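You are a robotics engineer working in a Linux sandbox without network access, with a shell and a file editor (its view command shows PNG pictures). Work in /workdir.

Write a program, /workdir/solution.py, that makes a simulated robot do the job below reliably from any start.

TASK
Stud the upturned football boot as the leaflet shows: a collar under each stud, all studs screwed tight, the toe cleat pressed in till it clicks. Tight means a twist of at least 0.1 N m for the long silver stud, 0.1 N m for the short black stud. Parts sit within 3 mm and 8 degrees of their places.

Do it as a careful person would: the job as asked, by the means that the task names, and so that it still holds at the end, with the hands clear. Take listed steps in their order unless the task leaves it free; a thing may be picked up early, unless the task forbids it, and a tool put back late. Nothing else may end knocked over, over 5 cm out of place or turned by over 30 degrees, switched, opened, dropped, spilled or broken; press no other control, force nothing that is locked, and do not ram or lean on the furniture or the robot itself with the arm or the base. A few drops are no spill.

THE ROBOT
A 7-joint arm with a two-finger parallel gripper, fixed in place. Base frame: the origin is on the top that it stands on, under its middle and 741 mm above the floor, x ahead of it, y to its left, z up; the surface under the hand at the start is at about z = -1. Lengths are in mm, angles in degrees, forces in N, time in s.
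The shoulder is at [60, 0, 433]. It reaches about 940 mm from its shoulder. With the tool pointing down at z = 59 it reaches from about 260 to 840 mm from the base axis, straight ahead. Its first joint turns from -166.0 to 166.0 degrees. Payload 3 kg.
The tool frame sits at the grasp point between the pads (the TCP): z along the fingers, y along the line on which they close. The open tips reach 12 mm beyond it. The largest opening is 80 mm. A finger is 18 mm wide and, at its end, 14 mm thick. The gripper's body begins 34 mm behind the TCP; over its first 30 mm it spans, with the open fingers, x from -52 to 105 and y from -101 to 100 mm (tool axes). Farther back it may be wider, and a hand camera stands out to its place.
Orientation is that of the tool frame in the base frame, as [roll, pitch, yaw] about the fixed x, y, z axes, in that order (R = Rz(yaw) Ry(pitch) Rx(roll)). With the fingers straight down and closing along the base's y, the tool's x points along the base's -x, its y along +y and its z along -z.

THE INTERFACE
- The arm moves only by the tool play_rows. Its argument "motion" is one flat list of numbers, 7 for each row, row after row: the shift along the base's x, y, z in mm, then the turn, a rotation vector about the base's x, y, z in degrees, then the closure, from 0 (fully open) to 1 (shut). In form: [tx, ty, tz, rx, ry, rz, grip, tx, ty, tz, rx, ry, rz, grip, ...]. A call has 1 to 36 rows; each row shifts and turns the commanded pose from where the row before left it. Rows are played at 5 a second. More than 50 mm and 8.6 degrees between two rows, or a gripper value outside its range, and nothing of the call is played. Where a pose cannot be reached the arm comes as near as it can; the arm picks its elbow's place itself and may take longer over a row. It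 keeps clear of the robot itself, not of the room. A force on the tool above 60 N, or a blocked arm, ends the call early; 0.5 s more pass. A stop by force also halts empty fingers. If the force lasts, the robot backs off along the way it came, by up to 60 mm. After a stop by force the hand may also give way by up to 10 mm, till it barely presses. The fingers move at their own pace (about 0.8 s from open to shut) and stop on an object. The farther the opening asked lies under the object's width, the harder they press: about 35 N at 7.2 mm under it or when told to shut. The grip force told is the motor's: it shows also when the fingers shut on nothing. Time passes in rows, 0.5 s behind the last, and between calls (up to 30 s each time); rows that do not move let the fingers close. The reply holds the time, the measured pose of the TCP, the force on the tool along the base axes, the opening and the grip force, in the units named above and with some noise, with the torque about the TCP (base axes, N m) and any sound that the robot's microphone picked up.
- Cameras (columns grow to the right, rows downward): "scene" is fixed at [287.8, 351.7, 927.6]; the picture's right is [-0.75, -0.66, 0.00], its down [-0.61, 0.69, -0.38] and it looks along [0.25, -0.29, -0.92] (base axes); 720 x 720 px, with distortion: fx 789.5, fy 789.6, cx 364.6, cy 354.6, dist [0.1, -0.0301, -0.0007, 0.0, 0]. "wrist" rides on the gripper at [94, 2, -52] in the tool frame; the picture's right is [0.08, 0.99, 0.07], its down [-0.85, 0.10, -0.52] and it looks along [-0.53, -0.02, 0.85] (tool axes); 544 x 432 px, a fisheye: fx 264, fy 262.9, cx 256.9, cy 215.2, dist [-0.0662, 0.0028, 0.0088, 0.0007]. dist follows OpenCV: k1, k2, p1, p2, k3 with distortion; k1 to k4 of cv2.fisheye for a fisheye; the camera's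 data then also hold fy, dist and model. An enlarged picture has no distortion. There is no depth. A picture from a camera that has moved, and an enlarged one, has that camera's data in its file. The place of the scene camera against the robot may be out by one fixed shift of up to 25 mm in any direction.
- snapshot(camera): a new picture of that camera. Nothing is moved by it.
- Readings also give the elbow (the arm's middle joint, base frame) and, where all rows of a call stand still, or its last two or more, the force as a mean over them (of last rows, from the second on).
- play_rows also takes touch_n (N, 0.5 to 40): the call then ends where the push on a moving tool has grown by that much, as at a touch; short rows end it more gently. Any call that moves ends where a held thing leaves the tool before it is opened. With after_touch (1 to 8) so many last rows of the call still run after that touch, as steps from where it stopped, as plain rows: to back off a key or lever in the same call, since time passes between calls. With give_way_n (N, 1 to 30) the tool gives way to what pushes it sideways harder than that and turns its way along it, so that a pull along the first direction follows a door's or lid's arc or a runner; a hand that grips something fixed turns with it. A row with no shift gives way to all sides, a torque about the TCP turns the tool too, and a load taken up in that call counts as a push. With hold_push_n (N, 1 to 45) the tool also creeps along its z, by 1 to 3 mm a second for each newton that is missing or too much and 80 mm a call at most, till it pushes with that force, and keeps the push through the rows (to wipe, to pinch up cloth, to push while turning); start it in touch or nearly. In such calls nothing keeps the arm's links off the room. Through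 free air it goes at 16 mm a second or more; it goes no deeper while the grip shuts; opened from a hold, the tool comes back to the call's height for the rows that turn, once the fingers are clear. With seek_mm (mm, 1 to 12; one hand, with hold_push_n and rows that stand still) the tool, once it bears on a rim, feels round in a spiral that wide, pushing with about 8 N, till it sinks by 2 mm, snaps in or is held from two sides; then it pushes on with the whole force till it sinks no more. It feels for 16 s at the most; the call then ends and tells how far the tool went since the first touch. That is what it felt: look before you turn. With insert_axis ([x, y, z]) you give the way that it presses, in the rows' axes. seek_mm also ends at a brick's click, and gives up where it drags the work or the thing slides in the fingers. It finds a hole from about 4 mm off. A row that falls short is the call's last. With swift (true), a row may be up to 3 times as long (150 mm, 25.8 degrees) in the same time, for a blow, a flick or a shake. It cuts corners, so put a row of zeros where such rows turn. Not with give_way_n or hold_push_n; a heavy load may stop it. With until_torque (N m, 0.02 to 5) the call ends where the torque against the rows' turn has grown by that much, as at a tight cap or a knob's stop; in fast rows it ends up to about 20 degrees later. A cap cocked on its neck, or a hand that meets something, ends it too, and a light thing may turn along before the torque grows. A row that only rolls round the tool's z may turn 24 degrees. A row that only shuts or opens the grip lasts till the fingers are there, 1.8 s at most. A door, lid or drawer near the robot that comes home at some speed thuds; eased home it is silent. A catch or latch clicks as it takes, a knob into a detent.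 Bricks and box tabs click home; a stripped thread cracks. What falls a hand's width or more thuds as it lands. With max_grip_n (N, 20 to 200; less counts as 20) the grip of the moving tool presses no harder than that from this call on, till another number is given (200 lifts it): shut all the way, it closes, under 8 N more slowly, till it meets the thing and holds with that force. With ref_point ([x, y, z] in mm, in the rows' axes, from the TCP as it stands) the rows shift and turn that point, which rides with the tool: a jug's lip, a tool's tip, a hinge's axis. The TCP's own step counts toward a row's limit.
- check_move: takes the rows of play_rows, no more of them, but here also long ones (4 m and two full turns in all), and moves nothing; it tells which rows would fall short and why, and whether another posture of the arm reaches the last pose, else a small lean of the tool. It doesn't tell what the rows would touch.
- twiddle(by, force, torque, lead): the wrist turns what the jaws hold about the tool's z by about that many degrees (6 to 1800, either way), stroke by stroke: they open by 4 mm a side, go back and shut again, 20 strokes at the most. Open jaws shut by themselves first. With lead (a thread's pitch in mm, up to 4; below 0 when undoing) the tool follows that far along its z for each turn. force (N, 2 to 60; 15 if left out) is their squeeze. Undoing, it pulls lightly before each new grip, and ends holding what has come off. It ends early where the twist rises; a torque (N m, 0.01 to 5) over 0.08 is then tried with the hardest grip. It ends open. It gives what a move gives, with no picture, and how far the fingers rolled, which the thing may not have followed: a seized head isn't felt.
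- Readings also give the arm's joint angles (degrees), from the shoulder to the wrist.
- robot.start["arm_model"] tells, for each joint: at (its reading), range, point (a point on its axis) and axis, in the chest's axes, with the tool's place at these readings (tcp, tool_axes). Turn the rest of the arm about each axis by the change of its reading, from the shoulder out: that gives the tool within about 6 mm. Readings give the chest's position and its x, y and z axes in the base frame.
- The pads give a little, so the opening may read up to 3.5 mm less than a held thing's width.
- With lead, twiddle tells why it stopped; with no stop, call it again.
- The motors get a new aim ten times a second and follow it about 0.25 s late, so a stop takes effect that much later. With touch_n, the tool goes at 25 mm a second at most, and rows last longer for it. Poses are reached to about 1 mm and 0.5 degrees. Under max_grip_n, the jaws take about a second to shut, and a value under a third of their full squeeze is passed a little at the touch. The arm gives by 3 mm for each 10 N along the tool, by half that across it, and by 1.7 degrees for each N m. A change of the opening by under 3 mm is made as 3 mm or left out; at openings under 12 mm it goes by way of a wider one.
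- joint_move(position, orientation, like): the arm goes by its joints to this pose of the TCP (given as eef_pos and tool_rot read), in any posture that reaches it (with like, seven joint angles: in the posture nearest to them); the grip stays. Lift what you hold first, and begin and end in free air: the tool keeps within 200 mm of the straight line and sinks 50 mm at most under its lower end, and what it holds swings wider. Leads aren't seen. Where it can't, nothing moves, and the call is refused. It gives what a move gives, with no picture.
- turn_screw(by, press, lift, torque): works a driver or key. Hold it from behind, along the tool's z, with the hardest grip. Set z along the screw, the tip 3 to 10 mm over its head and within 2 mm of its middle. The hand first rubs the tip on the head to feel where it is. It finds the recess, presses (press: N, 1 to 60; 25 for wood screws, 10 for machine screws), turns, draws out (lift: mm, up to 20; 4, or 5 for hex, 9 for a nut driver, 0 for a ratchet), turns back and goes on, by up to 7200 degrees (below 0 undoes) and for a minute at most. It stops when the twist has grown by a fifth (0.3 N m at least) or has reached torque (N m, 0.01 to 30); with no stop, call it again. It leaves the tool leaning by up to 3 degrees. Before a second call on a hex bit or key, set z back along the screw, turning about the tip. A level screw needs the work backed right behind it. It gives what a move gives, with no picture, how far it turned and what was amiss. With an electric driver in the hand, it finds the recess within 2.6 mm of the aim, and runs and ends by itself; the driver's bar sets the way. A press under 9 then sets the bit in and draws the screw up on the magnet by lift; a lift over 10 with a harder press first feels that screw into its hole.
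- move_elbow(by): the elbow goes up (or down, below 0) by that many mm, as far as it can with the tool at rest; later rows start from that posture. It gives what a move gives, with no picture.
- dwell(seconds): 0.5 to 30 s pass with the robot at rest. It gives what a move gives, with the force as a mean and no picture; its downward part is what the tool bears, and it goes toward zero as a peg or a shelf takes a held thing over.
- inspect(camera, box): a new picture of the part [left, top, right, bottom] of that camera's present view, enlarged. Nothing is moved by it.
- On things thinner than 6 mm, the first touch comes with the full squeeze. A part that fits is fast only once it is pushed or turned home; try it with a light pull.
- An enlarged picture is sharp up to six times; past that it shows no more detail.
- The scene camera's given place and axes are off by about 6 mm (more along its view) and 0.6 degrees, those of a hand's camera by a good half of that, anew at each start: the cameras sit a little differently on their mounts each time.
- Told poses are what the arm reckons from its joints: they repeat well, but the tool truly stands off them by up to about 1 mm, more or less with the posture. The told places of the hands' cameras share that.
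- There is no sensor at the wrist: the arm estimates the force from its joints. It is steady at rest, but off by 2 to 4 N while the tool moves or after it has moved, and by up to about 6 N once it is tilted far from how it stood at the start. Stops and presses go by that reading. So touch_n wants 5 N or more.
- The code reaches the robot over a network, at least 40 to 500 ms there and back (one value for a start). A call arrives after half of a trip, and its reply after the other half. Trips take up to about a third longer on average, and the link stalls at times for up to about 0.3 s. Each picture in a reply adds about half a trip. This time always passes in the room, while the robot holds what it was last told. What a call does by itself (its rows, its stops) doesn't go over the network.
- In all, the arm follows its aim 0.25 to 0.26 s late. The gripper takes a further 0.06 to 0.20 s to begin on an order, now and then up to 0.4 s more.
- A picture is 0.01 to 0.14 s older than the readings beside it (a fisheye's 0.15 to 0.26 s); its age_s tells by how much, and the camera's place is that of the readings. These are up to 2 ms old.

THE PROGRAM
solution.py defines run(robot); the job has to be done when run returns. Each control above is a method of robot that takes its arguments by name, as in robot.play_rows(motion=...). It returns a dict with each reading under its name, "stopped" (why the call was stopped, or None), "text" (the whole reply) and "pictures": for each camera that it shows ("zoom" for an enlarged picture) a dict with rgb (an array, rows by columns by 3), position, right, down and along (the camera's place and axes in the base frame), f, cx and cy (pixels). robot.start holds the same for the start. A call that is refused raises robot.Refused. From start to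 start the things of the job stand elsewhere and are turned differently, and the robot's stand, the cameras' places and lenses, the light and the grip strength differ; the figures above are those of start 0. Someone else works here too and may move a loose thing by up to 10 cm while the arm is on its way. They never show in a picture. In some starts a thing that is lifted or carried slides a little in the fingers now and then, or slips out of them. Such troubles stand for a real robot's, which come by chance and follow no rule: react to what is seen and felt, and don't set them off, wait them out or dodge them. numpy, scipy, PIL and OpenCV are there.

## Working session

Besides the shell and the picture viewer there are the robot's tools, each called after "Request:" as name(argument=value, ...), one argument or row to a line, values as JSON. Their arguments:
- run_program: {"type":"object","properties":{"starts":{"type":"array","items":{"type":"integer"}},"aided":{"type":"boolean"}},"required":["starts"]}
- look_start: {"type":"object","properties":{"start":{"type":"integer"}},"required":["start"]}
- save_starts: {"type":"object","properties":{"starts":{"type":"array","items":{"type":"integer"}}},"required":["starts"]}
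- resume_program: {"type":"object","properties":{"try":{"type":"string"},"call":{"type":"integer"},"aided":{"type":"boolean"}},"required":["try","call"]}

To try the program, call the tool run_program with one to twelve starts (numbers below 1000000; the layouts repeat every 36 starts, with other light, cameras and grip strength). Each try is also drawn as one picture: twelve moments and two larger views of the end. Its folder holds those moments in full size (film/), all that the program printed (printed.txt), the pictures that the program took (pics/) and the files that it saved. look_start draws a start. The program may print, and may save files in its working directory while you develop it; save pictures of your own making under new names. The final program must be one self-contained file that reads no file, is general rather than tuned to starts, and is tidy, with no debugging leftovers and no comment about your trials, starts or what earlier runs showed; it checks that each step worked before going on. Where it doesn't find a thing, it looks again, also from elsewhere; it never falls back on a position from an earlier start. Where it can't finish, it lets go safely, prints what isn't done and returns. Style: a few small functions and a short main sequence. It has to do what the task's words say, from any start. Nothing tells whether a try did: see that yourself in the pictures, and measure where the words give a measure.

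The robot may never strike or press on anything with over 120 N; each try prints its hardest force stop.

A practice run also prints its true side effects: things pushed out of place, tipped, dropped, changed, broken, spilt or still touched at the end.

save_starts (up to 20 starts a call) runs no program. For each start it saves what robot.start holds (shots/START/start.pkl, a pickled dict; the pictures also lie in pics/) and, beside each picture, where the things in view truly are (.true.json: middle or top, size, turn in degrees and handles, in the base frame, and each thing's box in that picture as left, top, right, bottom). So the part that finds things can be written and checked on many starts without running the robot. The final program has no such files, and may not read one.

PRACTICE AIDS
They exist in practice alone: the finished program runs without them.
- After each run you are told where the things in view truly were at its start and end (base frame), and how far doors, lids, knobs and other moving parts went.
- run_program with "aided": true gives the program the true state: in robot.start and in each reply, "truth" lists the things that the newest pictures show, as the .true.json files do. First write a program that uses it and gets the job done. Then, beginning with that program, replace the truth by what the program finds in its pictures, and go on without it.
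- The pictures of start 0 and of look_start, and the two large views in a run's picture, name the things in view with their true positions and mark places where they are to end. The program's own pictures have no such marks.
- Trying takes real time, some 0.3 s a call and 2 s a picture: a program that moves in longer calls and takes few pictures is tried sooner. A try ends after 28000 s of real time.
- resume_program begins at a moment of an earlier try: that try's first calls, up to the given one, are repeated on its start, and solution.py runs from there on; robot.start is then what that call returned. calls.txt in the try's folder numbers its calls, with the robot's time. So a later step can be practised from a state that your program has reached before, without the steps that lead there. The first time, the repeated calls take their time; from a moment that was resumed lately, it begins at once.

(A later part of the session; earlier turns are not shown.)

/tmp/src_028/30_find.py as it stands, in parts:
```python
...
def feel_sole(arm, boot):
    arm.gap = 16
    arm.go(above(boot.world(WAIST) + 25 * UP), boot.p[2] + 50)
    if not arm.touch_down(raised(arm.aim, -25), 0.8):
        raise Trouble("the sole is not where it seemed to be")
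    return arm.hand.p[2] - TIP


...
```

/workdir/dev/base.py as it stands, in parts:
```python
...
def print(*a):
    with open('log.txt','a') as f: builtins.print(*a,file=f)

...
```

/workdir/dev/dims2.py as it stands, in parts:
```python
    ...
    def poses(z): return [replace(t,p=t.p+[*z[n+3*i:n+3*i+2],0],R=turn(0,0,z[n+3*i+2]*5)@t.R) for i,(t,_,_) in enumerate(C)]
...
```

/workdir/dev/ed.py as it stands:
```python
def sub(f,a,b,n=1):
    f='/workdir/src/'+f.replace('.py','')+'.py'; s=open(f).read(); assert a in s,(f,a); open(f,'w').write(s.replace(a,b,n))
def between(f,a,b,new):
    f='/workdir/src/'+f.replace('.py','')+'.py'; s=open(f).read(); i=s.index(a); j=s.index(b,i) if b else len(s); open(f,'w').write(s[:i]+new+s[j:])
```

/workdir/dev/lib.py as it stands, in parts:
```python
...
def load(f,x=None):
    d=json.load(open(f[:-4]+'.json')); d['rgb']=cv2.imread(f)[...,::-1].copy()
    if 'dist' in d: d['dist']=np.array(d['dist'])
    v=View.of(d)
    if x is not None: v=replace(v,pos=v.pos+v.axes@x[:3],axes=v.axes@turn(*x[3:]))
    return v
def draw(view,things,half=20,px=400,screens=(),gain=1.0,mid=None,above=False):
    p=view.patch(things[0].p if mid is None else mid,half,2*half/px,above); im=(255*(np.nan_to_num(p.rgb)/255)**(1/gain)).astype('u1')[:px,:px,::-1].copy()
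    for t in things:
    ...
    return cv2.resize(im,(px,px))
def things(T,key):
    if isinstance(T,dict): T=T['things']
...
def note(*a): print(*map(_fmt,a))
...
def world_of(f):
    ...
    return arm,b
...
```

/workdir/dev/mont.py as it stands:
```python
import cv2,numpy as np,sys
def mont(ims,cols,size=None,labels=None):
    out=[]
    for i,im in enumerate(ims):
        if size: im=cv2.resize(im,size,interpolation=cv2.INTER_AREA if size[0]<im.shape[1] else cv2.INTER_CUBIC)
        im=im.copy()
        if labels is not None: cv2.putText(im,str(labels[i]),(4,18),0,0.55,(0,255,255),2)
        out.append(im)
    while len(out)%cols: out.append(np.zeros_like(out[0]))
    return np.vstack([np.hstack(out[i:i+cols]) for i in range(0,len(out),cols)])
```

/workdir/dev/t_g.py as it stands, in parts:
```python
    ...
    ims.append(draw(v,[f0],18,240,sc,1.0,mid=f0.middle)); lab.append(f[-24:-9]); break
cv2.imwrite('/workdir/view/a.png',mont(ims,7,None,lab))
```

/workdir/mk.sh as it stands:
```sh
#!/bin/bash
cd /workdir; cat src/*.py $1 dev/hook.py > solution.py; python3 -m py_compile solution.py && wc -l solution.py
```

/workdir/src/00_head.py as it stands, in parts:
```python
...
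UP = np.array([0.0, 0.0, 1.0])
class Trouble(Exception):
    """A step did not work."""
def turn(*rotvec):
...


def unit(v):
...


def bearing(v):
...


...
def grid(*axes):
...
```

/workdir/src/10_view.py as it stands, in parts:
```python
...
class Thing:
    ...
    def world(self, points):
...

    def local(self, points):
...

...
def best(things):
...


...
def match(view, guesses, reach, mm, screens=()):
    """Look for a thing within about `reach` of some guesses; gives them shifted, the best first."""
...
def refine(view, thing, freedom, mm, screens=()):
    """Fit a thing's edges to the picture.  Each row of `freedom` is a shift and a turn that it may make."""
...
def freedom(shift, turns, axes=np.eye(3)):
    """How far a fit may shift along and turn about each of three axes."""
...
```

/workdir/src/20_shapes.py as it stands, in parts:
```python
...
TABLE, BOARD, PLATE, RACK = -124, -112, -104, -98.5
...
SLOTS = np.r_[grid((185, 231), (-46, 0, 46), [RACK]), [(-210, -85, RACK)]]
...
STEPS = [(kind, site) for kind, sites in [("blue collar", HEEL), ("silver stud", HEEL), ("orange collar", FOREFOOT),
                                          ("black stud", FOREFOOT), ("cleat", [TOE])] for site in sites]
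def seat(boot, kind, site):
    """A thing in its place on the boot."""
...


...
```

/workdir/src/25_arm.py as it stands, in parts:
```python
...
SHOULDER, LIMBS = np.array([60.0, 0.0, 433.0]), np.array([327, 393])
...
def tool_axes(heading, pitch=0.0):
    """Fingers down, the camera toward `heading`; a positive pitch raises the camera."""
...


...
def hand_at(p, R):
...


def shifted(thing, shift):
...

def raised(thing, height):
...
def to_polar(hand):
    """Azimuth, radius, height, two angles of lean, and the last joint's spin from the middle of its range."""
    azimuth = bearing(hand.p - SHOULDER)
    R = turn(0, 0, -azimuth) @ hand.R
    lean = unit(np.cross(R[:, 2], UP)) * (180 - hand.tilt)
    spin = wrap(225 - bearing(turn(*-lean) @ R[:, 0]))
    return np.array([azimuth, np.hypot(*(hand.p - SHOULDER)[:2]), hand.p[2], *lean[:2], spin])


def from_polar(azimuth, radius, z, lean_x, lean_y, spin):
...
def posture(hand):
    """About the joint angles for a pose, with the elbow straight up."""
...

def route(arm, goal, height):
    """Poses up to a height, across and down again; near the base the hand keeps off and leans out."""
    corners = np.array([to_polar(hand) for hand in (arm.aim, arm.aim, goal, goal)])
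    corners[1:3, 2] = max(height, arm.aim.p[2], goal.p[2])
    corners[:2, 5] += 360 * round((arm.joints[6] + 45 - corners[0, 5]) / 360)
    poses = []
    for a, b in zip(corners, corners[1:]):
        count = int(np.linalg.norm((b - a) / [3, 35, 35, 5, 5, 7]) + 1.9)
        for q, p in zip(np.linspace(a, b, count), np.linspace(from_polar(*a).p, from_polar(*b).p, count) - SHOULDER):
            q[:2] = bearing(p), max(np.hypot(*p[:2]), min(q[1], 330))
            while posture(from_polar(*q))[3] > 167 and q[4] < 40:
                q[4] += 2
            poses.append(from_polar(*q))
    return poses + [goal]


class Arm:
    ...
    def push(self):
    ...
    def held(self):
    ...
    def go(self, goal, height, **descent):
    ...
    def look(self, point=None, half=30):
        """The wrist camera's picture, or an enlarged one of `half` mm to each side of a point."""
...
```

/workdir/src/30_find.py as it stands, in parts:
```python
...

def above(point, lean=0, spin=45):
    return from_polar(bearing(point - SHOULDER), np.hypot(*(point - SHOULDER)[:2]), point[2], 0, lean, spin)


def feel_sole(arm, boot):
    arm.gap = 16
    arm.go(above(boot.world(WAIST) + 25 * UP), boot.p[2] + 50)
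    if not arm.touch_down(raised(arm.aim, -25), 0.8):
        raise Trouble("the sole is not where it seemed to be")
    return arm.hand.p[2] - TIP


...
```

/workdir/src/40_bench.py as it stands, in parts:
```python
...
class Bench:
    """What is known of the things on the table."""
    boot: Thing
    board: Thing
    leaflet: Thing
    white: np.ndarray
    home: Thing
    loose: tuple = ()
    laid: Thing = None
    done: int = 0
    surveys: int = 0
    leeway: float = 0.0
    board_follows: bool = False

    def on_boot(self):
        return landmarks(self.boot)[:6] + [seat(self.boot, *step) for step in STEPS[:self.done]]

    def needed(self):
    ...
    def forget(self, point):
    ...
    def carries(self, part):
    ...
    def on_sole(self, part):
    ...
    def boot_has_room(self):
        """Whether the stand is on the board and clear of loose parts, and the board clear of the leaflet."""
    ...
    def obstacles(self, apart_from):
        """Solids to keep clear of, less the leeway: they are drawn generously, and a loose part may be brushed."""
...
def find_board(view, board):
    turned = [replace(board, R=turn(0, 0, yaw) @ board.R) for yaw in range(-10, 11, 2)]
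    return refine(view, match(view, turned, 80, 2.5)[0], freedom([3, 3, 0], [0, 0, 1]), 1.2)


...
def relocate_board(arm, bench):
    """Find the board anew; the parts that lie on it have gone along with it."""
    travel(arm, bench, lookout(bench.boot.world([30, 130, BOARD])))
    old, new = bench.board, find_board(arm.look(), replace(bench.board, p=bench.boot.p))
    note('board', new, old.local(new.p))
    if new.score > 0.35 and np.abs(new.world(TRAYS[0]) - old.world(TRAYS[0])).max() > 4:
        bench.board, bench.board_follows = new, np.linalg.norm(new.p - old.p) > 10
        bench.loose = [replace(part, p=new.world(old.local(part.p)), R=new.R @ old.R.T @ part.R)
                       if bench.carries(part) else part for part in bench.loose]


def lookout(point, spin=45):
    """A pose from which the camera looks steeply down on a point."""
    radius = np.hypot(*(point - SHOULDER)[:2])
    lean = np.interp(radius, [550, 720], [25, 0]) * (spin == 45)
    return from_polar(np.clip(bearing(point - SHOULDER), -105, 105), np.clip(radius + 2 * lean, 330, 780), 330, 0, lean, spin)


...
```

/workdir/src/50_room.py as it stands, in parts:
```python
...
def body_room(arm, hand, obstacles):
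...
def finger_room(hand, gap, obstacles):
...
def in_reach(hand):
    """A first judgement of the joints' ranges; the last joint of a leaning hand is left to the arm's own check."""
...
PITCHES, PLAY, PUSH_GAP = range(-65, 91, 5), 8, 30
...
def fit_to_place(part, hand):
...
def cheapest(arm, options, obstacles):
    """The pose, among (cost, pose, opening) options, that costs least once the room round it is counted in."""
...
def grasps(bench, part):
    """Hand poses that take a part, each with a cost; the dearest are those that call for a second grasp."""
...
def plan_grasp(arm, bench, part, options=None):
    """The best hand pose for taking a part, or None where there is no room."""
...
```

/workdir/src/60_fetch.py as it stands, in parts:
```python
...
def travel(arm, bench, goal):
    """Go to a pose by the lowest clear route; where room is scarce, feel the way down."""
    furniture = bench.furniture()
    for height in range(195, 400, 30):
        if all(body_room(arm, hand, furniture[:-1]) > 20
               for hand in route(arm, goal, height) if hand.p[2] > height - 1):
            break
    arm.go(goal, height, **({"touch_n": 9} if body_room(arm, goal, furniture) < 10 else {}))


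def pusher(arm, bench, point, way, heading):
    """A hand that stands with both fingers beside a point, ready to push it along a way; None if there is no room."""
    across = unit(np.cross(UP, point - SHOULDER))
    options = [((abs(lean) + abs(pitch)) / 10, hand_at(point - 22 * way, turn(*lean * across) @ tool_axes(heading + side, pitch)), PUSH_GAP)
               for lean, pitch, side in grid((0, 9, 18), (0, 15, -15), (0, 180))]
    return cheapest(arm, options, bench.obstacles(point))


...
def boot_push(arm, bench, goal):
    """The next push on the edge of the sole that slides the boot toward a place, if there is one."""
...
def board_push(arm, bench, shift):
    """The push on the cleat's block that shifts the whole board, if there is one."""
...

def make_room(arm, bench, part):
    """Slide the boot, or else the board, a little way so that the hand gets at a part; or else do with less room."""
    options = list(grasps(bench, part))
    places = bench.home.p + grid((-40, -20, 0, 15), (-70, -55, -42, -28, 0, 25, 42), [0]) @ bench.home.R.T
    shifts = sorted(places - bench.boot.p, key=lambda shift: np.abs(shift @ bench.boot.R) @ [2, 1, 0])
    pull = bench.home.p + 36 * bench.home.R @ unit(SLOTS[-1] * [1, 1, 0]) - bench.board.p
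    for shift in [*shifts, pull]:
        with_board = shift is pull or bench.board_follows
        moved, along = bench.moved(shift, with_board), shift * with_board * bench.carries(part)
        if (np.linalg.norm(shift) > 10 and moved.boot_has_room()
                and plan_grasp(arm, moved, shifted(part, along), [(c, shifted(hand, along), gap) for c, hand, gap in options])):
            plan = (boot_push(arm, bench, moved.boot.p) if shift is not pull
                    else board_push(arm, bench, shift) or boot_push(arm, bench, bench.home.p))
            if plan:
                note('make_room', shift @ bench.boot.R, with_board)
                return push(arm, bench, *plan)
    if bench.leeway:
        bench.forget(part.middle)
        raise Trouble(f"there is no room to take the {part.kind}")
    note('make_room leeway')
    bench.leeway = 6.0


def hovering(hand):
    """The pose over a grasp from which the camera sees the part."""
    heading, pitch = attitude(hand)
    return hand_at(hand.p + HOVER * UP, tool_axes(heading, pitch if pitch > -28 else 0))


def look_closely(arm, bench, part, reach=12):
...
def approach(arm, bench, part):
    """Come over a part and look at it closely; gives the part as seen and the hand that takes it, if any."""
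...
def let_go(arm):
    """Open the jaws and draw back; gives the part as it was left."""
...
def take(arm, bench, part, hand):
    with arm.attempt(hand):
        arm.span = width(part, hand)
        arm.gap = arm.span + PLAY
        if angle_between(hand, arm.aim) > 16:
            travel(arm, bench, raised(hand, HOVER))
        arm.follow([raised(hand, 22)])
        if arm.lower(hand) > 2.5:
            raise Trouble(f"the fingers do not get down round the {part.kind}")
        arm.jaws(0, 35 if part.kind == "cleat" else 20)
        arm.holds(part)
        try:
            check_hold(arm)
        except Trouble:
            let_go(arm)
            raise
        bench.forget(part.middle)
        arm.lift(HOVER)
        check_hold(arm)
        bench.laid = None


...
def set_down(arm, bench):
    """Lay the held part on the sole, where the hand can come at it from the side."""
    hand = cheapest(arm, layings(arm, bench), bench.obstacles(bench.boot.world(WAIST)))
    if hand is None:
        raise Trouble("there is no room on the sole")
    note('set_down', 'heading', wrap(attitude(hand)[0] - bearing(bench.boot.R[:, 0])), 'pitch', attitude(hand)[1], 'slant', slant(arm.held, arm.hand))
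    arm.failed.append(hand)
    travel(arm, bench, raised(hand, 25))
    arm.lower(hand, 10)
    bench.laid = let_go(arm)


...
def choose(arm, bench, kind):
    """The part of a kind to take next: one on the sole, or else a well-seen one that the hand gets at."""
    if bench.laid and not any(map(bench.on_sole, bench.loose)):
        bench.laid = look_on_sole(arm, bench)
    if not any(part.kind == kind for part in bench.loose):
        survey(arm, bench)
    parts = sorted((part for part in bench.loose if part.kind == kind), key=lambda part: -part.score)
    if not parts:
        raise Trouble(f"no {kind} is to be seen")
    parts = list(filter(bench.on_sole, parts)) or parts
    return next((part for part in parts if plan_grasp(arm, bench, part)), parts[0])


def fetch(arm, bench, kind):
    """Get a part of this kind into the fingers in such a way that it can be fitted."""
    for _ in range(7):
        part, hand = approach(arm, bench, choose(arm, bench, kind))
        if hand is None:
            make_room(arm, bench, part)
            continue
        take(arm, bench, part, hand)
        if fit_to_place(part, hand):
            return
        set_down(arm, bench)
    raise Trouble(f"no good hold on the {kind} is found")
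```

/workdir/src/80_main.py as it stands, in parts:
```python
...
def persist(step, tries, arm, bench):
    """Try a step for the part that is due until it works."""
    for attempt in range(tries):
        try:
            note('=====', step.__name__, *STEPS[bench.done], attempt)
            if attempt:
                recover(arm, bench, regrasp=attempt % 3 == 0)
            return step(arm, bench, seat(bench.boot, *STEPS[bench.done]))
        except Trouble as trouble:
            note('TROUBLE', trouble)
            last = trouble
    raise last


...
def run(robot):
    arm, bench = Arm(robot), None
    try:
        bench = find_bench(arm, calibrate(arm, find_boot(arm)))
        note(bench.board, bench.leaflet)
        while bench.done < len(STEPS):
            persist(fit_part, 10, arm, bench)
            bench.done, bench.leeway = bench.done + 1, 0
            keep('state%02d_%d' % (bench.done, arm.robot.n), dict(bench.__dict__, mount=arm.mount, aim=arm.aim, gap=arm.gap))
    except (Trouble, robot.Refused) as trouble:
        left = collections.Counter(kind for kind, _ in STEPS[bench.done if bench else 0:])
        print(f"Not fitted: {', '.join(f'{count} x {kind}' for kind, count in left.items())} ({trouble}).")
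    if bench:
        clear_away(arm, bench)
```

```bash
cd /workdir; grep "#112 " runs/030_start18/log.txt | cut -c1-300; grep -n "make_room\|^relocate\|^board\|TROUBLE\|set_down\|^plan\|^seen" runs/030_start23/log.txt | awk -F: '$1>330' | cut -c1-170; echo; grep -n "make_room\|^relocate\|^board\|TROUBLE\|set_down\|^plan\|^seen\|^placing" runs/030_start7/log.txt | cut -c1-170 | head -70
```

```text
  #112 play12  t 249.80 [532.3,-398.4,184.3] [179.9,0.1,-103.2] F [-1.5,0.3,0.1] Tz -0.02 o 0.00 q [-45,33,5,112,-4,36,-114] heard: thud stopped in row 6: the held thing left the tool
354:make_room [  0.63 -28.15   0.  ] False
364:relocate <boot [453.44 273.88 111.9 ] yaw -129.4 tilt 0.0 s 0.9467 sc 0.65> [3.  1.3 0. ]
369:board <board [474.64 257.09 111.9 ] yaw -129.4 tilt 0.0 s 0.9467 sc 0.79> [ 0.44 -0.01  0.  ]
370:plan <orange collar [564.69 217.77   5.87] yaw -130.7 tilt 0.0 s 0.9467 sc 0.97> heading 120.00 pitch 0.00 slant 0.00 room 4.55
376:seen <orange collar [565.   217.49   5.87] yaw -128.3 tilt 0.0 s 0.9467 sc 0.89> [ -28.45  128.93 -108.  ]
433:make_room [-0.79 52.18  0.  ] False
443:relocate <boot [476.52 255.84 111.9 ] yaw -127.0 tilt 0.0 s 0.9467 sc 0.71> [ 0.39 -0.33  0.  ]
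448:board <board [474.83 257.29 111.9 ] yaw -129.4 tilt 0.0 s 0.9467 sc 0.79> [0.16 0.01 0.  ]
450:make_room [-0.06 22.58  0.  ] False
460:relocate <boot [493.9  243.54 111.9 ] yaw -125.8 tilt 0.0 s 0.9467 sc 0.77> [-0.5  -1.31  0.  ]
465:board <board [474.54 257.6  111.9 ] yaw -129.4 tilt 0.0 s 0.9467 sc 0.75> [ 0.1  -0.44  0.  ]
468:plan <orange collar [696.19 516.78  -5.49] yaw -128.8 tilt 0.0 s 0.9467 sc 0.94> heading 127.50 pitch 30.00 slant 30.00 room 4.00
472:seen <orange collar [696.73 516.84  -5.49] yaw -133.0 tilt 0.0 s 0.9467 sc 0.89> [-358.98    4.85 -120.  ]
475:make_room [ 2.08 18.21  0.  ] False
485:relocate <boot [508.01 234.17 111.9 ] yaw -124.1 tilt 0.0 s 0.9467 sc 0.79> [-0.21 -1.34  0.  ]
490:board <board [488.4 245.4 111.9] yaw -126.9 tilt 0.0 s 0.9467 sc 0.53> [ 0.76 19.05  0.  ]
495:plan <orange collar [696.73 516.84  -5.49] yaw -133.0 tilt 0.0 s 0.9467 sc 0.89> heading 127.50 pitch 30.00 slant 30.00 room 10.53
499:seen <orange collar [696.62 516.82  -5.49] yaw -123.6 tilt 0.0 s 0.9467 sc 0.91> [-359.12   -2.78 -120.  ]
532:plan <black stud [392.06  45.37  18.65] yaw -66.4 tilt 0.0 s 0.9467 sc 0.88> heading 15.00 pitch 5.00 slant 5.00 room 18.21
536:seen <black stud [396.11  35.4   25.73] yaw 143.2 tilt 90.4 s 0.9467 sc 0.14> [236.8   20.6  -91.05]
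537:TROUBLE the black stud is not where it was
542:relocate <boot [507.69 233.86 111.9 ] yaw -124.1 tilt 0.0 s 0.9467 sc 0.79> [1.15 0.24 0.  ]
544:plan <black stud [356.64  71.12  18.65] yaw -65.8 tilt 0.0 s 0.9467 sc 0.87> heading -30.00 pitch 5.00 slant 5.00 room 19.08
548:seen <black stud [370.74  61.45  18.65] yaw -70.9 tilt 0.0 s 0.9467 sc 0.83> [232.44 -17.34 -94.5 ]
549:plan <black stud [370.74  61.45  18.65] yaw -70.9 tilt 0.0 s 0.9467 sc 0.83> heading -30.00 pitch 5.00 slant 5.00 room 15.27
553:seen <black stud [370.95  61.78  18.65] yaw -130.9 tilt 0.0 s 0.9467 sc 0.83> [232.03 -17.35 -94.5 ]
609:plan <black stud [322.31  97.06  18.65] yaw -107.4 tilt 0.0 s 0.9467 sc 0.86> heading -75.00 pitch 10.00 slant 10.00 room 16.88
613:seen <black stud [336.95  88.72  18.65] yaw -126.1 tilt 0.0 s 0.9467 sc 0.81> [229.45 -63.   -94.5 ]
615:plan <black stud [336.95  88.72  18.65] yaw -126.1 tilt 0.0 s 0.9467 sc 0.81> heading -52.50 pitch 5.00 slant 5.00 room 24.87
619:seen <black stud [337.11  89.15  18.65] yaw -126.9 tilt 0.0 s 0.9467 sc 0.84> [228.98 -63.12 -94.5 ]
636:TROUBLE the black stud and its place are not seen where they should be
641:relocate <boot [507.72 233.37 111.9 ] yaw -124.0 tilt 0.0 s 0.9467 sc 0.76> [1.7  0.36 0.  ]
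695:plan <black stud [417.81  79.66  18.65] yaw -70.7 tilt 0.0 s 0.9467 sc 0.85> heading 52.50 pitch -15.00 slant -15.00 room 14.68
699:seen <black stud [397.58  95.47  18.65] yaw -66.4 tilt 0.0 s 0.9467 sc 0.86> [187.12 -14.25 -94.5 ]
702:plan <black stud [397.58  95.47  18.65] yaw -66.4 tilt 0.0 s 0.9467 sc 0.86> heading 37.50 pitch -15.00 slant -15.00 room 13.23
706:seen <black stud [397.79  95.87  18.65] yaw -66.6 tilt 0.0 s 0.9467 sc 0.87> [186.66 -14.31 -94.5 ]
762:make_room leeway
763:TROUBLE there is no room to take the black stud
768:relocate <boot [507.85 232.98 111.9 ] yaw -124.4 tilt 0.0 s 0.9467 sc 0.70> [ 1.79  0.01 -0.  ]
783:TROUBLE there is no room to take the black stud
788:relocate <boot [508.84 233.7  111.9 ] yaw -124.0 tilt 0.0 s 0.9467 sc 0.68> [-0.86  0.54  0.  ]
807:plan <black stud [300.45 118.76  17.14] yaw -111.8 tilt 180.0 s 0.9467 sc 0.77> heading 90.00 pitch -10.00 slant 170.00 room 12.53
811:seen <black stud [306.15 115.56  25.53] yaw 71.4 tilt 58.1 s 0.9467 sc 0.50> [ 223.45 -102.27  -89.13]
814:plan <black stud [306.15 115.56  25.53] yaw 71.4 tilt 58.1 s 0.9467 sc 0.50> heading 96.91 pitch -10.00 slant 47.88 room 18.29
818:seen <black stud [305.08 115.48  25.58] yaw 84.0 tilt 58.9 s 0.9467 sc 0.51> [ 223.33 -103.21  -89.12]
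859:TROUBLE the black stud does not go in
864:relocate <boot [508.04 232.91 111.9 ] yaw -124.4 tilt 0.0 s 0.9467 sc 0.72> [1.66 0.68 0.  ]
867:set_down heading -105.00 pitch -35.00 slant 52.00
877:seen <black stud [511.64 268.92 120.1 ] yaw -163.3 tilt 90.8 s 0.9467 sc 0.69> [-35.54 -21.48   8.6 ]
882:plan <black stud [511.64 268.92 120.1 ] yaw -163.3 tilt 90.8 s 0.9467 sc 0.69> heading 51.56 pitch 65.00 slant -25.77 room 10.56
886:seen <black stud [512.75 269.77 120.38] yaw -162.5 tilt 92.8 s 0.9467 sc 0.66> [-36.83 -21.09   8.76]
942:plan <cleat [540.15 462.9   18.65] yaw -39.5 tilt 0.0 s 0.9467 sc 0.81> heading 84.88 pitch 0.00 slant 0.00 room 27.72
946:seen <cleat [539.62 462.86  18.65] yaw -40.0 tilt 0.0 s 0.9467 sc 0.84> [-217.6  -109.74  -94.5 ]
981:TROUBLE the cleat does not go in
986:relocate <boot [508.09 233.21 111.9 ] yaw -124.4 tilt 0.0 s 0.9467 sc 0.75> [0.88 0.42 0.  ]
1027:relocate <boot [473.63 254.73 111.9 ] yaw -125.0 tilt 0.0 s 0.9467 sc 0.61> [2.7  0.66 0.  ]
1032:board <board [474.96 256.79 111.9 ] yaw -129.4 tilt 0.0 s 0.9467 sc 0.76> [ -1.09 -18.58   0.  ]

72:plan <blue collar [288.56 521.99   7.98] yaw -88.3 tilt 0.0 s 1.0797 sc 0.97> heading -52.50 pitch 0.00 slant 0.00 room 23.51
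76:seen <blue collar [287.85 522.24   7.98] yaw -87.9 tilt 0.0 s 1.0797 sc 0.85> [-221.8    14.78 -108.  ]
82:placing -60.00 -0.10 0.26
104:make_room [  0.03 -27.8    0.  ] False
114:relocate <boot [243.99 280.08 128.9 ] yaw -89.4 tilt 0.0 s 1.0797 sc 0.75> [ 2.23 -1.49  0.  ]
119:board <board [276.   272.14 128.9 ] yaw -89.1 tilt 0.0 s 1.0797 sc 0.56> [ 1.59 -0.28  0.  ]
120:plan <blue collar [407.69 245.93   7.98] yaw -87.7 tilt 0.0 s 1.0797 sc 0.94> heading -112.50 pitch 5.00 slant 5.00 room 7.56
124:seen <blue collar [407.18 245.99   7.98] yaw -86.1 tilt 0.0 s 1.0797 sc 0.90> [  33.7   150.74 -108.  ]
130:placing -75.00 4.90 0.33
154:plan <silver stud [274.1   64.95  31.74] yaw -58.6 tilt 85.2 s 1.0797 sc 0.59> heading -151.67 pitch 35.00 slant 35.00 room 5.21
158:seen <silver stud [273.8   65.43  31.84] yaw -60.9 tilt 90.3 s 1.0797 sc 0.64> [201.76  21.84 -89.92]
165:set_down heading 165.00 pitch 0.00 slant -166.11
176:seen <silver stud [233.26 316.58 138.49] yaw -107.0 tilt 92.3 s 1.0797 sc 0.65> [-34.29 -13.5    8.72]
179:plan <silver stud [233.26 316.58 138.49] yaw -107.0 tilt 92.3 s 1.0797 sc 0.65> heading 73.73 pitch 65.00 slant -27.31 room 8.46
183:seen <silver stud [233.13 318.2  138.46] yaw -105.8 tilt 92.1 s 1.0797 sc 0.54> [-35.72 -13.61   8.71]
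191:placing 75.00 -26.83 0.37
233:make_room leeway
238:plan <silver stud [310.   -21.22  17.41] yaw 97.5 tilt 91.6 s 1.0797 sc 0.50> heading 7.57 pitch -25.00 slant 155.00 room 19.68
242:seen <silver stud [309.55 -24.7   17.36] yaw 101.4 tilt 91.0 s 1.0797 sc 0.68> [ 283.04   60.44 -103.38]
250:set_down heading 165.00 pitch -25.00 slant 149.02
260:seen <silver stud [232.08 310.08 138.3 ] yaw -108.1 tilt 91.0 s 1.0797 sc 0.67> [-28.27 -15.64   8.63]
263:plan <silver stud [232.08 310.08 138.3 ] yaw -108.1 tilt 91.0 s 1.0797 sc 0.67> heading 71.87 pitch 65.00 slant -26.04 room 10.69
267:seen <silver stud [232.02 311.28 138.59] yaw -108.7 tilt 93.0 s 1.0797 sc 0.51> [-29.34 -15.69   8.77]
275:placing 75.00 -28.00 0.37
314:plan <orange collar [237.22 637.99  -4.97] yaw -89.3 tilt 0.0 s 1.0797 sc 0.96> heading -75.00 pitch 0.00 slant 0.00 room 27.24
318:seen <orange collar [236.8  638.36  -4.97] yaw -90.5 tilt 0.0 s 1.0797 sc 0.90> [-331.01   -4.22 -120.  ]
324:placing -75.00 0.10 0.00
346:plan <orange collar [369.98 391.32   7.98] yaw -88.0 tilt 0.0 s 1.0797 sc 0.94> heading 135.00 pitch -5.00 slant -5.00 room 15.20
350:seen <orange collar [368.91 390.97   7.98] yaw -86.5 tilt 0.0 s 1.0797 sc 0.84> [-100.28  116.43 -108.  ]
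356:placing 90.00 -5.00 10.33
382:plan <orange collar [404.86 556.27   7.98] yaw -86.7 tilt 0.0 s 1.0797 sc 0.92> heading 90.00 pitch 0.00 slant 0.00 room 26.50
386:seen <orange collar [403.89 556.48   7.98] yaw -90.9 tilt 0.0 s 1.0797 sc 0.86> [-253.4   150.91 -108.  ]
392:placing 90.00 -0.10 10.00
418:make_room [ -1.35 -25.56   0.  ] False
430:relocate <boot [217.77 280.2  128.9 ] yaw -88.3 tilt 0.0 s 1.0797 sc 0.61> [ 0.67 -0.77  0.  ]
435:board <board [278.38 273.67 128.9 ] yaw -88.4 tilt 0.0 s 1.0797 sc 0.48> [0.21 1.94 0.  ]
438:plan <orange collar [432.31 444.25   3.77] yaw -88.7 tilt 180.0 s 1.0797 sc 0.95> heading -90.00 pitch -15.00 slant 165.00 room 5.27
442:seen <orange collar [432.02 444.39   3.77] yaw -92.5 tilt 180.0 s 1.0797 sc 0.73> [-146.29  202.68 -119.9 ]
450:set_down heading -90.00 pitch -15.00 slant 165.00
462:seen <orange collar [200.46 314.57 137.65] yaw -88.1 tilt 180.0 s 1.0797 sc 0.86> [-32.35 -15.2    4.1 ]
467:plan <orange collar [200.46 314.57 137.65] yaw -88.1 tilt 180.0 s 1.0797 sc 0.86> heading 75.00 pitch 65.00 slant -115.00 room 8.44
471:seen <orange collar [200.25 314.76 137.65] yaw -88.1 tilt 180.0 s 1.0797 sc 0.97> [-32.54 -15.39   4.1 ]
481:set_down heading 45.00 pitch -60.00 slant -115.30
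490:TROUBLE a pose is out of reach
495:relocate <boot [217.68 279.48 128.9 ] yaw -88.3 tilt 0.0 s 1.0797 sc 0.57> [ 0.6  -0.21  0.  ]
499:TROUBLE a pose is out of reach
504:relocate <boot [218.21 281.35 128.9 ] yaw -87.8 tilt 0.0 s 1.0797 sc 0.62> [-1.37  0.59  0.  ]
508:TROUBLE a pose is out of reach
513:relocate <boot [217.56 279.65 128.9 ] yaw -88.2 tilt 0.0 s 1.0797 sc 0.57> [ 0.72 -0.33  0.  ]
517:TROUBLE a pose is out of reach
522:relocate <boot [218.09 281.89 128.9 ] yaw -87.6 tilt 0.0 s 1.0797 sc 0.57> [-1.78  0.53  0.  ]
526:TROUBLE a pose is out of reach
531:relocate <boot [217.84 281.37 128.9 ] yaw -87.7 tilt 0.0 s 1.0797 sc 0.56> [ 0.31 -0.14  0.  ]
535:TROUBLE a pose is out of reach
540:relocate <boot [217.66 279.76 128.9 ] yaw -88.3 tilt 0.0 s 1.0797 sc 0.59> [0.69 0.01 0.  ]
544:TROUBLE a pose is out of reach
549:relocate <boot [218.17 281.4  128.9 ] yaw -87.8 tilt 0.0 s 1.0797 sc 0.61> [-1.11  0.52  0.  ]
553:TROUBLE a pose is out of reach
560:relocate <boot [217.45 279.81 128.9 ] yaw -88.3 tilt 0.0 s 1.0797 sc 0.57> [ 0.74 -0.39  0.  ]
564:TROUBLE a pose is out of reach
569:relocate <boot [217.85 281.22 128.9 ] yaw -88.0 tilt 0.0 s 1.0797 sc 0.60> [-1.02  0.46  0.  ]
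573:TROUBLE a pose is out of reach
```

```bash
cd /workdir; sed -n 476,500p runs/030_start7/log.txt | cut -c1-330; tail -22 runs/030_start7/log.txt | cut -c1-300; sed -n 486,490p runs/030_start23/log.txt | cut -c1-200; ls runs/030_start23/pics | grep wrist.png | tr '\n' ' '
```

```text
  #385 play4 {'touch_n': 6} t 1144.90 [195.2,315.8,142.8] [-179.9,-64.7,-13.4] F [-1.4,-0.9,3.7] Tz 0.14 o 31.80 q [78,27,14,147,-75,72,-6]
  #386 play2 {'max_grip_n': 20} t 1146.80 [195.2,315.8,142.8] [-179.9,-64.7,-13.4] F [-1.4,-0.9,3.9] Tz 0.16 o 23.10 q [78,27,14,147,-75,72,-6]
  #387 play5  t 1148.40 [195.1,315.8,172.9] [-179.9,-64.7,-13.4] F [-2.6,-0.2,1.5] Tz 0.08 o 23.10 q [77,21,15,150,-73,73,-9]
  #388 check_move would fall short: row 7, 8, 9 (row 7: joint 1, 7 at its end (1 is at the shoulder); short by 1.0 mm and 13.0 degrees; another posture of the arm reaches the last pose)
  #389 check_move every row is in reach
set_down heading 45.00 pitch -60.00 slant -115.30
  #390 play30  t 1156.00 [224.6,160.4,195.5] [174.1,60.1,-46.5] F [0.5,-1.2,-1.4] Tz 0.27 o 23.10 q [41,8,-26,163,52,69,-170]
  #391 play5  t 1157.70 [224.3,160.3,167.6] [179.9,60.0,-43.5] F [0.2,-2.6,-0.8] Tz 0.17 o 23.10 q [43,15,-28,162,60,68,-179]
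  #392 play6 {'touch_n': 6} t 1159.50 [223.9,160.7,146.9] [179.9,60.0,-43.5] F [1.1,-1.4,-0.9] Tz 0.23 o 23.10 q [42,20,-25,160,63,68,-182]
  #393 play14 {'touch_n': 6} t 1161.70 [224.4,160.5,142.5] [179.8,60.0,-43.6] F [0.6,-1.8,-1.2] Tz 0.11 o 23.10 q [42,22,-25,159,64,68,-183] stopped in row 8: the force on the tool changed by as much as was asked
  #394 play2 {'max_grip_n': 20} t 1163.00 [224.4,160.5,142.5] [179.8,60.0,-43.6] F [0.5,-1.7,-1.8] Tz 0.11 o 32.20 q [42,22,-25,159,63,68,-183]
  #395 play5  t 1164.70 [224.3,160.2,172.1] [179.8,60.0,-43.5] F [0.5,-2.3,-0.6] Tz 0.05 o 32.20 q [42,13,-27,162,59,68,-178]
  #396 play22  t 1169.80 [217.4,167.9,225.4] [-179.9,-30.2,-133.1] F [-1.6,-0.5,1.0] Tz 0.26 o 32.20 q [44,-12,4,166,1,56,-1]
  #397 play8 {'touch_n': 9} t 1172.30 [217.2,168.0,195.2] [179.8,-18.8,-132.9] F [-0.8,-0.8,1.5] Tz 0.24 o 32.20 q [44,-12,4,174,2,37,-1] out of reach, approached as far as the arm can: row 4 (row 4: joint 4 at its end (1 is at the shoulder); short by 0.0 mm and 4.0 degrees)
TROUBLE a pose is out of reach
===== fit_part orange collar [76, -29.30, 0] 1
  #398 play13  t 1175.50 [217.6,280.2,258.9] [180.0,-6.3,-119.5] F [-0.1,-1.8,0.4] Tz 0.11 o 32.20 q [54,-17,8,166,4,38,-2]
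  #399 play3  t 1176.80 [218.3,279.4,258.7] [-179.8,-0.1,-119.6] F [-1.3,-0.6,0.6] Tz 0.31 o 32.20 q [54,-20,7,170,5,30,-3]
  #400 snapshot
relocate <boot [217.68 279.48 128.9 ] yaw -88.3 tilt 0.0 s 1.0797 sc 0.57> [ 0.6  -0.21  0.  ]
  #401 inspect
  #402 play8  t 1179.90 [217.0,167.7,258.9] [179.8,-27.7,-133.0] F [-0.5,-0.9,1.2] Tz 0.24 o 32.20 q [45,-20,2,167,1,61,-1]
  #403 play9 {'touch_n': 9} t 1183.70 [216.6,168.1,195.0] [-179.9,-18.8,-133.0] F [-1.3,-1.9,0.9] Tz 0.09 o 32.20 q [44,-12,3,174,1,37,-1] out of reach, approached as far as the arm can: row 5 (row 5: joint 4 at its end (1 is at the shoulder); short by 0.0 mm and 4.0 degrees)
TROUBLE a pose is out of reach
===== fit_part orange collar [76, -29.30, 0] 2
  #440 play2  t 1253.30 [216.9,168.3,250.5] [-179.9,-18.1,-133.1] F [-1.6,-2.2,0.6] Tz 0.25 o 32.20 q [19,-30,35,173,21,54,-15]
  #441 join0 {'position': [217.85113376403783, 280.61369885687355, 250.0], 'orientation': [179.99999999999997, 0.0, -119.35867301711983], 'like': [60.641326982880194, -17.551931164704456, 0.0, 169.99579025795012, 0.0, 27.556140906754337, 0.0]} t 1255.20 [217.2,280.7,249.8] [-179.9,0.1,-119.2] F [-0.
  #442 play4  t 1256.70 [217.6,280.7,258.7] [179.9,-5.9,-119.2] F [-0.3,-1.6,2.3] Tz 0.15 o 32.20 q [59,-17,2,166,1,37,-1]
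  #443 play3  t 1258.00 [218.3,280.4,259.1] [-179.8,-0.1,-119.3] F [-1.2,-1.5,0.9] Tz 0.17 o 32.20 q [59,-20,2,170,1,30,-1]
  #444 snapshot
relocate <boot [217.45 279.81 128.9 ] yaw -88.3 tilt 0.0 s 1.0797 sc 0.57> [ 0.74 -0.39  0.  ]
  #445 inspect
  #446 play8  t 1261.10 [216.7,167.8,258.7] [-179.9,-28.0,-133.2] F [-0.4,0.4,1.1] Tz 0.24 o 32.20 q [50,-20,-3,167,-1,61,1]
  #447 play9 {'touch_n': 9} t 1264.90 [217.0,168.4,195.0] [179.8,-19.0,-133.1] F [-1.4,-1.8,0.0] Tz 0.34 o 32.20 q [49,-12,-3,174,-1,37,0] out of reach, approached as far as the arm can: row 5 (row 5: joint 4 at its end (1 is at the shoulder); short by 0.0 mm and 4.0 degrees)
TROUBLE a pose is out of reach
===== fit_part orange collar [76, -29.30, 0] 9
  #448 play13  t 1268.20 [217.0,279.6,259.1] [-179.8,-5.7,-119.1] F [0.0,-1.4,1.2] Tz 0.28 o 32.20 q [60,-18,1,166,0,37,0]
  #449 play3  t 1269.50 [217.0,280.4,258.8] [-179.9,0.1,-119.2] F [-1.6,-1.2,0.6] Tz 0.26 o 32.20 q [60,-20,1,170,1,30,-1]
  #450 snapshot
relocate <boot [217.85 281.22 128.9 ] yaw -88.0 tilt 0.0 s 1.0797 sc 0.60> [-1.02  0.46  0.  ]
  #451 inspect
  #452 play8  t 1272.50 [216.6,167.8,259.4] [-179.8,-28.0,-133.3] F [-1.3,-0.5,-0.6] Tz 0.22 o 32.20 q [52,-20,-6,167,-2,62,2]
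  #453 play9 {'touch_n': 9} t 1276.40 [217.0,168.7,194.8] [-179.8,-18.8,-133.1] F [-0.6,-0.5,1.4] Tz 0.23 o 32.20 q [56,-12,-11,174,-4,37,3] out of reach, approached as far as the arm can: row 5 (row 5: joint 4 at its end (1 is at the shoulder); short by 0.0 mm and 4.0 degrees)
TROUBLE a pose is out of reach
  #454 play15  t 1280.20 [217.4,280.2,328.7] [180.0,-0.1,-119.2] F [-0.5,-1.6,0.3] Tz 0.25 o 32.20 q [64,-32,-4,166,-3,46,2]
  #455 play3  t 1281.40 [217.5,280.0,328.7] [180.0,0.0,-119.2] F [-0.5,-1.6,0.4] Tz 0.25 o 32.20 q [64,-32,-4,166,-3,46,2]
real 1962.99 cpu 263.46
  #402 inspect
  #403 play13  t 1353.90 [641.6,153.3,329.5] [-179.9,-24.8,-165.1] F [-0.1,0.2,1.3] Tz -0.10 o 29.10 q [10,31,6,88,-3,87,2]
  #404 play3 {'touch_n': 9} t 1355.40 [641.8,154.6,330.0] [-179.9,-24.8,-165.1] F [0.2,-0.8,0.8] Tz -0.15 o 29.10 q [10,31,6,88,-3,87,2]
  #405 snapshot
board <board [488.4 245.4 111.9] yaw -126.9 tilt 0.0 s 0.9467 sc 0.53> [ 0.76 19.05  0.  ]
000_wrist.png 001_wrist.png 053_wrist.png 344_wrist.png 348_wrist.png 413_wrist.png 418_wrist.png 428_wrist.png 432_wrist.png 449_wrist.png 453_wrist.png 492_wrist.png 572_wrist.png 679_wrist.png 696_wrist.png 756_wrist.png 858_wrist.png 892_wrist.png 896_wrist.png 
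```

```bash
cd /workdir/dev; ls ../runs/030_start7/state*; python3 - <<'EOF'
from lib import *
arm,bench=world_of(sorted(glob.glob('/workdir/runs/030_start7/state*'))[-1])
bench.boot=replace(bench.boot,p=np.array([217.85,281.2,128.9]))
edge=bench.boot.world([0,-40,0]); way=unit(bench.boot.p-edge); across=unit(np.cross(UP,edge-SHOULDER)); ob=bench.obstacles(edge)
for lean,pitch,side in grid((0,9,18),(0,15,-15),(0,180)):
    h=hand_at(edge-22*way,turn(*lean*across)@tool_axes(bearing(bench.boot.R[:,0])-100+side,pitch))
    note(lean,pitch,side,in_reach(h),posture(h)[[3,5,6]],posture(raised(h,30))[3],finger_room(h,30,ob),body_room(arm,h,ob))
for r in range(240,320,10): print(r,[round(posture(from_polar(40,r,z,0,0,45))[3]) for z in (130,150,180,200)])
arm,bench=world_of('/workdir/runs/030_start23/'+[f for f in os.listdir('/workdir/runs/030_start23') if f.startswith('state07')][0])
v=load('/workdir/runs/030_start23/pics/453_wrist.png',arm.mount)
a=find_board(v,bench.board); b=find_board(v,replace(bench.board,p=np.array([508,234.2,111.9]))); c=refine(v,bench.board,freedom([3,3,0],[0,0,1]),1.2); note(a,b,c)
cv2.imwrite('/workdir/view/a.png',np.hstack([draw(v,[t],380,600) for t in (a,b)]))
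EOF
```

```text
../runs/030_start7/state01_89.pkl
../runs/030_start7/state02_125.pkl
../runs/030_start7/state03_192.pkl
../runs/030_start7/state04_258.pkl
../runs/030_start7/state05_281.pkl
../runs/030_start7/state06_308.pkl
../runs/030_start7/state07_334.pkl
0.00 0.00 0.00 False [171.08  -3.45  81.09] 173.01 2.29 7.87
0.00 0.00 180.00 False [171.08  -3.45 -98.91] 173.01 2.29 7.87
0.00 15.00 0.00 True [169.04   0.76  81.09] 170.85 2.13 1.02
0.00 15.00 180.00 False [171.21  -7.09 -98.91] 173.26 -0.08 11.87
0.00 -15.00 0.00 False [171.21  -7.09  81.09] 173.26 -0.08 11.87
0.00 -15.00 180.00 True [169.04   0.76 -98.91] 170.85 2.13 1.02
9.00 0.00 0.00 True [166.4   11.42  81.09] 167.89 1.97 -4.15
9.00 0.00 180.00 True [166.4   11.42 -98.91] 167.89 1.97 -4.15
9.00 15.00 0.00 True [164.14  14.55  82.25] 165.59 0.76 -5.27
9.00 15.00 180.00 True [ 166.95    7.43 -100.06] 168.57 0.50 3.73
9.00 -15.00 0.00 True [166.95   7.43  79.94] 168.57 0.50 3.73
9.00 -15.00 180.00 True [164.14  14.55 -97.75] 165.59 0.76 -5.27
18.00 0.00 0.00 True [160.86  24.81  81.09] 162.08 1.51 -7.26
18.00 0.00 180.00 True [160.86  24.81 -98.91] 162.08 1.51 -7.26
18.00 15.00 0.00 True [158.54  27.11  83.43] 159.80 -0.74 -7.84
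18.00 15.00 180.00 True [ 161.82   20.71 -101.23] 163.15 1.31 0.23
18.00 -15.00 0.00 True [161.82  20.71  78.77] 163.15 1.31 0.23
18.00 -15.00 180.00 True [158.54  27.11 -96.57] 159.80 -0.74 -7.84
240 [180, 181, 183, 184]
250 [178, 180, 182, 183]
260 [177, 178, 180, 181]
270 [175, 177, 178, 179]
280 [174, 175, 177, 177]
290 [172, 173, 175, 176]
300 [170, 172, 173, 174]
310 [169, 170, 171, 172]
<board [474.32 257.96 111.9 ] yaw -129.5 tilt 0.0 s 0.9467 sc 0.71> <board [488.37 245.39 111.9 ] yaw -126.9 tilt 0.0 s 0.9467 sc 0.53> <board [474.32 257.96 111.9 ] yaw -129.5 tilt 0.0 s 0.9467 sc 0.71>
```

View /workdir/view/a.png

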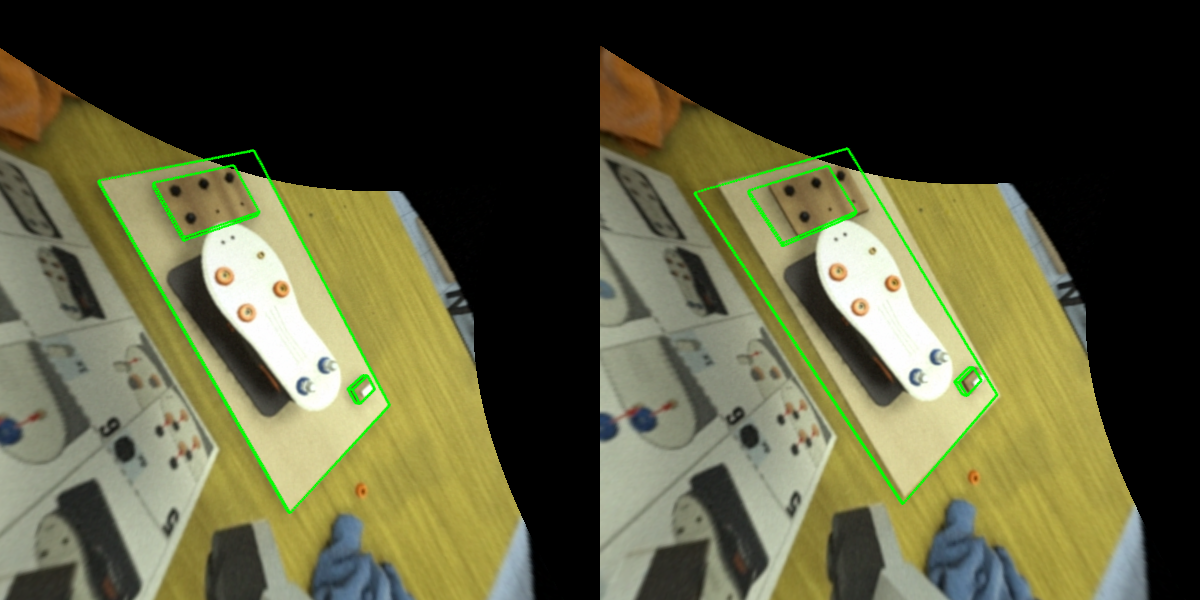

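```bash
cd /workdir/dev && cat > e9.py <<'EOF'
from ed import *
# leaning out near the base
sub('25_arm','''def route(arm, goal, height):''','''def leaning_out(polar, elbow):
    """The pose with these polar coordinates, leaning outward as far as the elbow needs to stay under an angle."""
    polar = np.array(polar)
    while posture(from_polar(*polar))[3] > elbow and polar[4] < 40:
        polar[4] += 2
    return from_polar(*polar)


def radius_of(point):
    return np.hypot(*(point - SHOULDER)[:2])


def above(point, lean=0, spin=45):
    return leaning_out([bearing(point - SHOULDER), radius_of(point), point[2], 0, lean, spin], 173.5)


def route(arm, goal, height):''')
sub('25_arm','''            while posture(from_polar(*q))[3] > 167 and q[4] < 40:
                q[4] += 2
            poses.append(from_polar(*q))
''','''            poses.append(leaning_out(q, 167))
''')
sub('25_arm','np.array([azimuth, np.hypot(*(hand.p - SHOULDER)[:2]), hand.p[2]','np.array([azimuth, radius_of(hand.p), hand.p[2]')
between('30_find','def above(','def feel_sole(','')
sub('40_bench','radius = np.hypot(*(point - SHOULDER)[:2])','radius = radius_of(point)')
# board
sub('40_bench','''    return refine(view, match(view, turned, 80, 2.5)[0], freedom([3, 3, 0], [0, 0, 1]), 1.2)''',
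'''    return best(refine(view, fit, freedom([3, 3, 0], [0, 0, 1]), 1.2) for fit in [board, *match(view, turned, 80, 2.5)[:3]])''')
sub('40_bench','''    travel(arm, bench, lookout(bench.boot.world([30, 130, BOARD])))
    old, new = bench.board, find_board(arm.look(), replace(bench.board, p=bench.boot.p))
''','''    travel(arm, bench, lookout(bench.board.world([30, 130, BOARD])))
    old, view = bench.board, arm.look()
    new = best(find_board(view, replace(old, p=p)) for p in (old.p, bench.boot.p))
''')
sub('40_bench','    laid: Thing = None\n','    laid_at: tuple = ()\n')
sub('40_bench','''    def on_boot(self):''','''    def due(self):
        """The next part, in its place."""
        return seat(self.boot, *STEPS[self.done])

    def due_in_reach(self):
        return radius_of(self.due().p) > 288

    def on_boot(self):''')
sub('60_fetch','''    arm.go(goal, height, **({"touch_n": 9} if body_room(arm, goal, furniture) < 10 else {}))''',
'''    room = min(body_room(arm, goal, furniture), finger_room(goal, max(arm.gap, arm.opening), furniture))
    arm.go(goal, height, **({"touch_n": 9} if room < 12 else {}))''')
between('60_fetch','    options = [((abs(lean)','    return cheapest(arm, options, bench.obstacles(point))','''    options = [((lean + abs(pitch) + 3 * rise) / 10,
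                hand_at(point - 22 * way + rise * UP, turn(*lean * across) @ tool_axes(heading + side, pitch)), PUSH_GAP)
               for lean, pitch, side, rise in grid((0, 4, 9, 18), (0, 15, -15), (0, 180), (0, 4))]
''')
between('60_fetch','def make_room(','def hovering(','''def rearrange(arm, bench, good):
    """Push the boot, or else the board, toward the nearest place that makes the bench good; tells whether it could."""
    places = bench.home.p + grid((-40, -20, 0, 15), (-70, -55, -42, -28, 0, 25, 42), [0]) @ bench.home.R.T
    shifts = sorted(places - bench.boot.p, key=lambda shift: np.abs(shift @ bench.boot.R) @ [2, 1, 0])
    pull = bench.home.p + 36 * bench.home.R @ unit(SLOTS[-1] * [1, 1, 0]) - bench.board.p
    for shift in [*shifts, pull]:
        moved = bench.moved(shift, shift is pull or bench.board_follows)
        if np.linalg.norm(shift) > 10 and moved.boot_has_room() and good(moved):
            plan = (boot_push(arm, bench, moved.boot.p) if shift is not pull
                    else board_push(arm, bench, shift) or boot_push(arm, bench, bench.home.p))
            if plan:
                note('make_room', shift @ bench.boot.R, shift is pull, bench.board_follows, good.__name__)
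                push(arm, bench, *plan)
                return True
    return False


def make_room(arm, bench, part):
    """Rearrange the bench a little so that the hand gets at a part, or else do with less room."""
    options = list(grasps(bench, part))

    def graspable(moved):
        along = (moved.board.p - bench.board.p) * bench.carries(part)
        return plan_grasp(arm, moved, shifted(part, along), [(cost, shifted(hand, along), gap) for cost, hand, gap in options])

    if rearrange(arm, bench, graspable):
        return
    if bench.leeway:
        bench.forget(part.middle)
        raise Trouble(f"there is no room to take the {part.kind}")
    note('make_room leeway')
    bench.leeway = 6.0


def bring_in_reach(arm, bench):
    """Slide the boot away from the robot if the next place is too near for an upright hand."""
    for _ in range(5):
        if bench.due_in_reach() or not rearrange(arm, bench, Bench.due_in_reach):
            return


''')
sub('60_fetch','bench.laid = None','bench.laid_at = ()')
between('60_fetch','    bench.laid = let_go(arm)','    if not any(part.kind == kind','''    bench.laid_at = tuple(bench.boot.local(arm.held.middle)[:2])
    let_go(arm)


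def look_on_sole(arm, bench, kind):
    """See how the part lies that was laid on the sole, if it has stayed there."""
    part = Thing(kind, bench.boot.world([*bench.laid_at, 2]), bench.boot.R, bench.boot.scale)
    for spin in (45, -45, 135):
        with contextlib.suppress(Trouble):
            travel(arm, bench, above(part.middle + 60 * UP, 0, spin))
            look_closely(arm, bench, part, 22)
            return
    bench.laid_at = ()


def choose(arm, bench, kind):
    """The part of a kind to take next: one on the sole, or else a well-seen one that the hand gets at."""
    if bench.laid_at and not any(map(bench.on_sole, bench.loose)):
        look_on_sole(arm, bench, kind)
''')
between('60_fetch','    for _ in range(7):',None,'''    bring_in_reach(arm, bench)
    for _ in range(8):
        part, hand = approach(arm, bench, choose(arm, bench, kind))
        if hand is None:
            make_room(arm, bench, part)
            continue
        take(arm, bench, part, hand)
        if fit_to_place(part, hand) and (bench.due_in_reach() or bench.on_sole(part)):
            return
        set_down(arm, bench)
        bring_in_reach(arm, bench)
    raise Trouble(f"no good hold on the {kind} is found")
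''')
sub('80_main','seat(bench.boot, *STEPS[bench.done])','bench.due()',2)
sub('80_main','''        left = collections.Counter(kind for kind, _ in STEPS[bench.done if bench else 0:])
''','''        left = bench.needed() if bench else collections.Counter(kind for kind, _ in STEPS)
''')
EOF
python3 e9.py; cd ..; ./mk.sh; cd dev; python3 - <<'EOF'
from lib import *
out=[]
for s in range(36):
    T=sum((things(json.load(open(f)),'boot stand') for f in glob.glob(f'/workdir/shots/{s}/pics/*.true.json')),[])
    if not T: out.append((s,None)); continue
    t=T[0]; b=Thing('boot',np.array(t.get('middle')),turn(0,0,t.get('turn',t.get('turned',0))),1.0)
    out.append((s,round(min(radius_of(b.world(x)) for _,x in STEPS))))
print(t.keys(),out)
EOF
```

```text
1535 solution.pyTraceback (most recent call last):
  File "<stdin>", line 7, in <module>
  File "<stdin>", line 7, in <genexpr>
  File "sol", line 168, in world
TypeError: unsupported operand type(s) for +: 'NoneType' and 'float'
```

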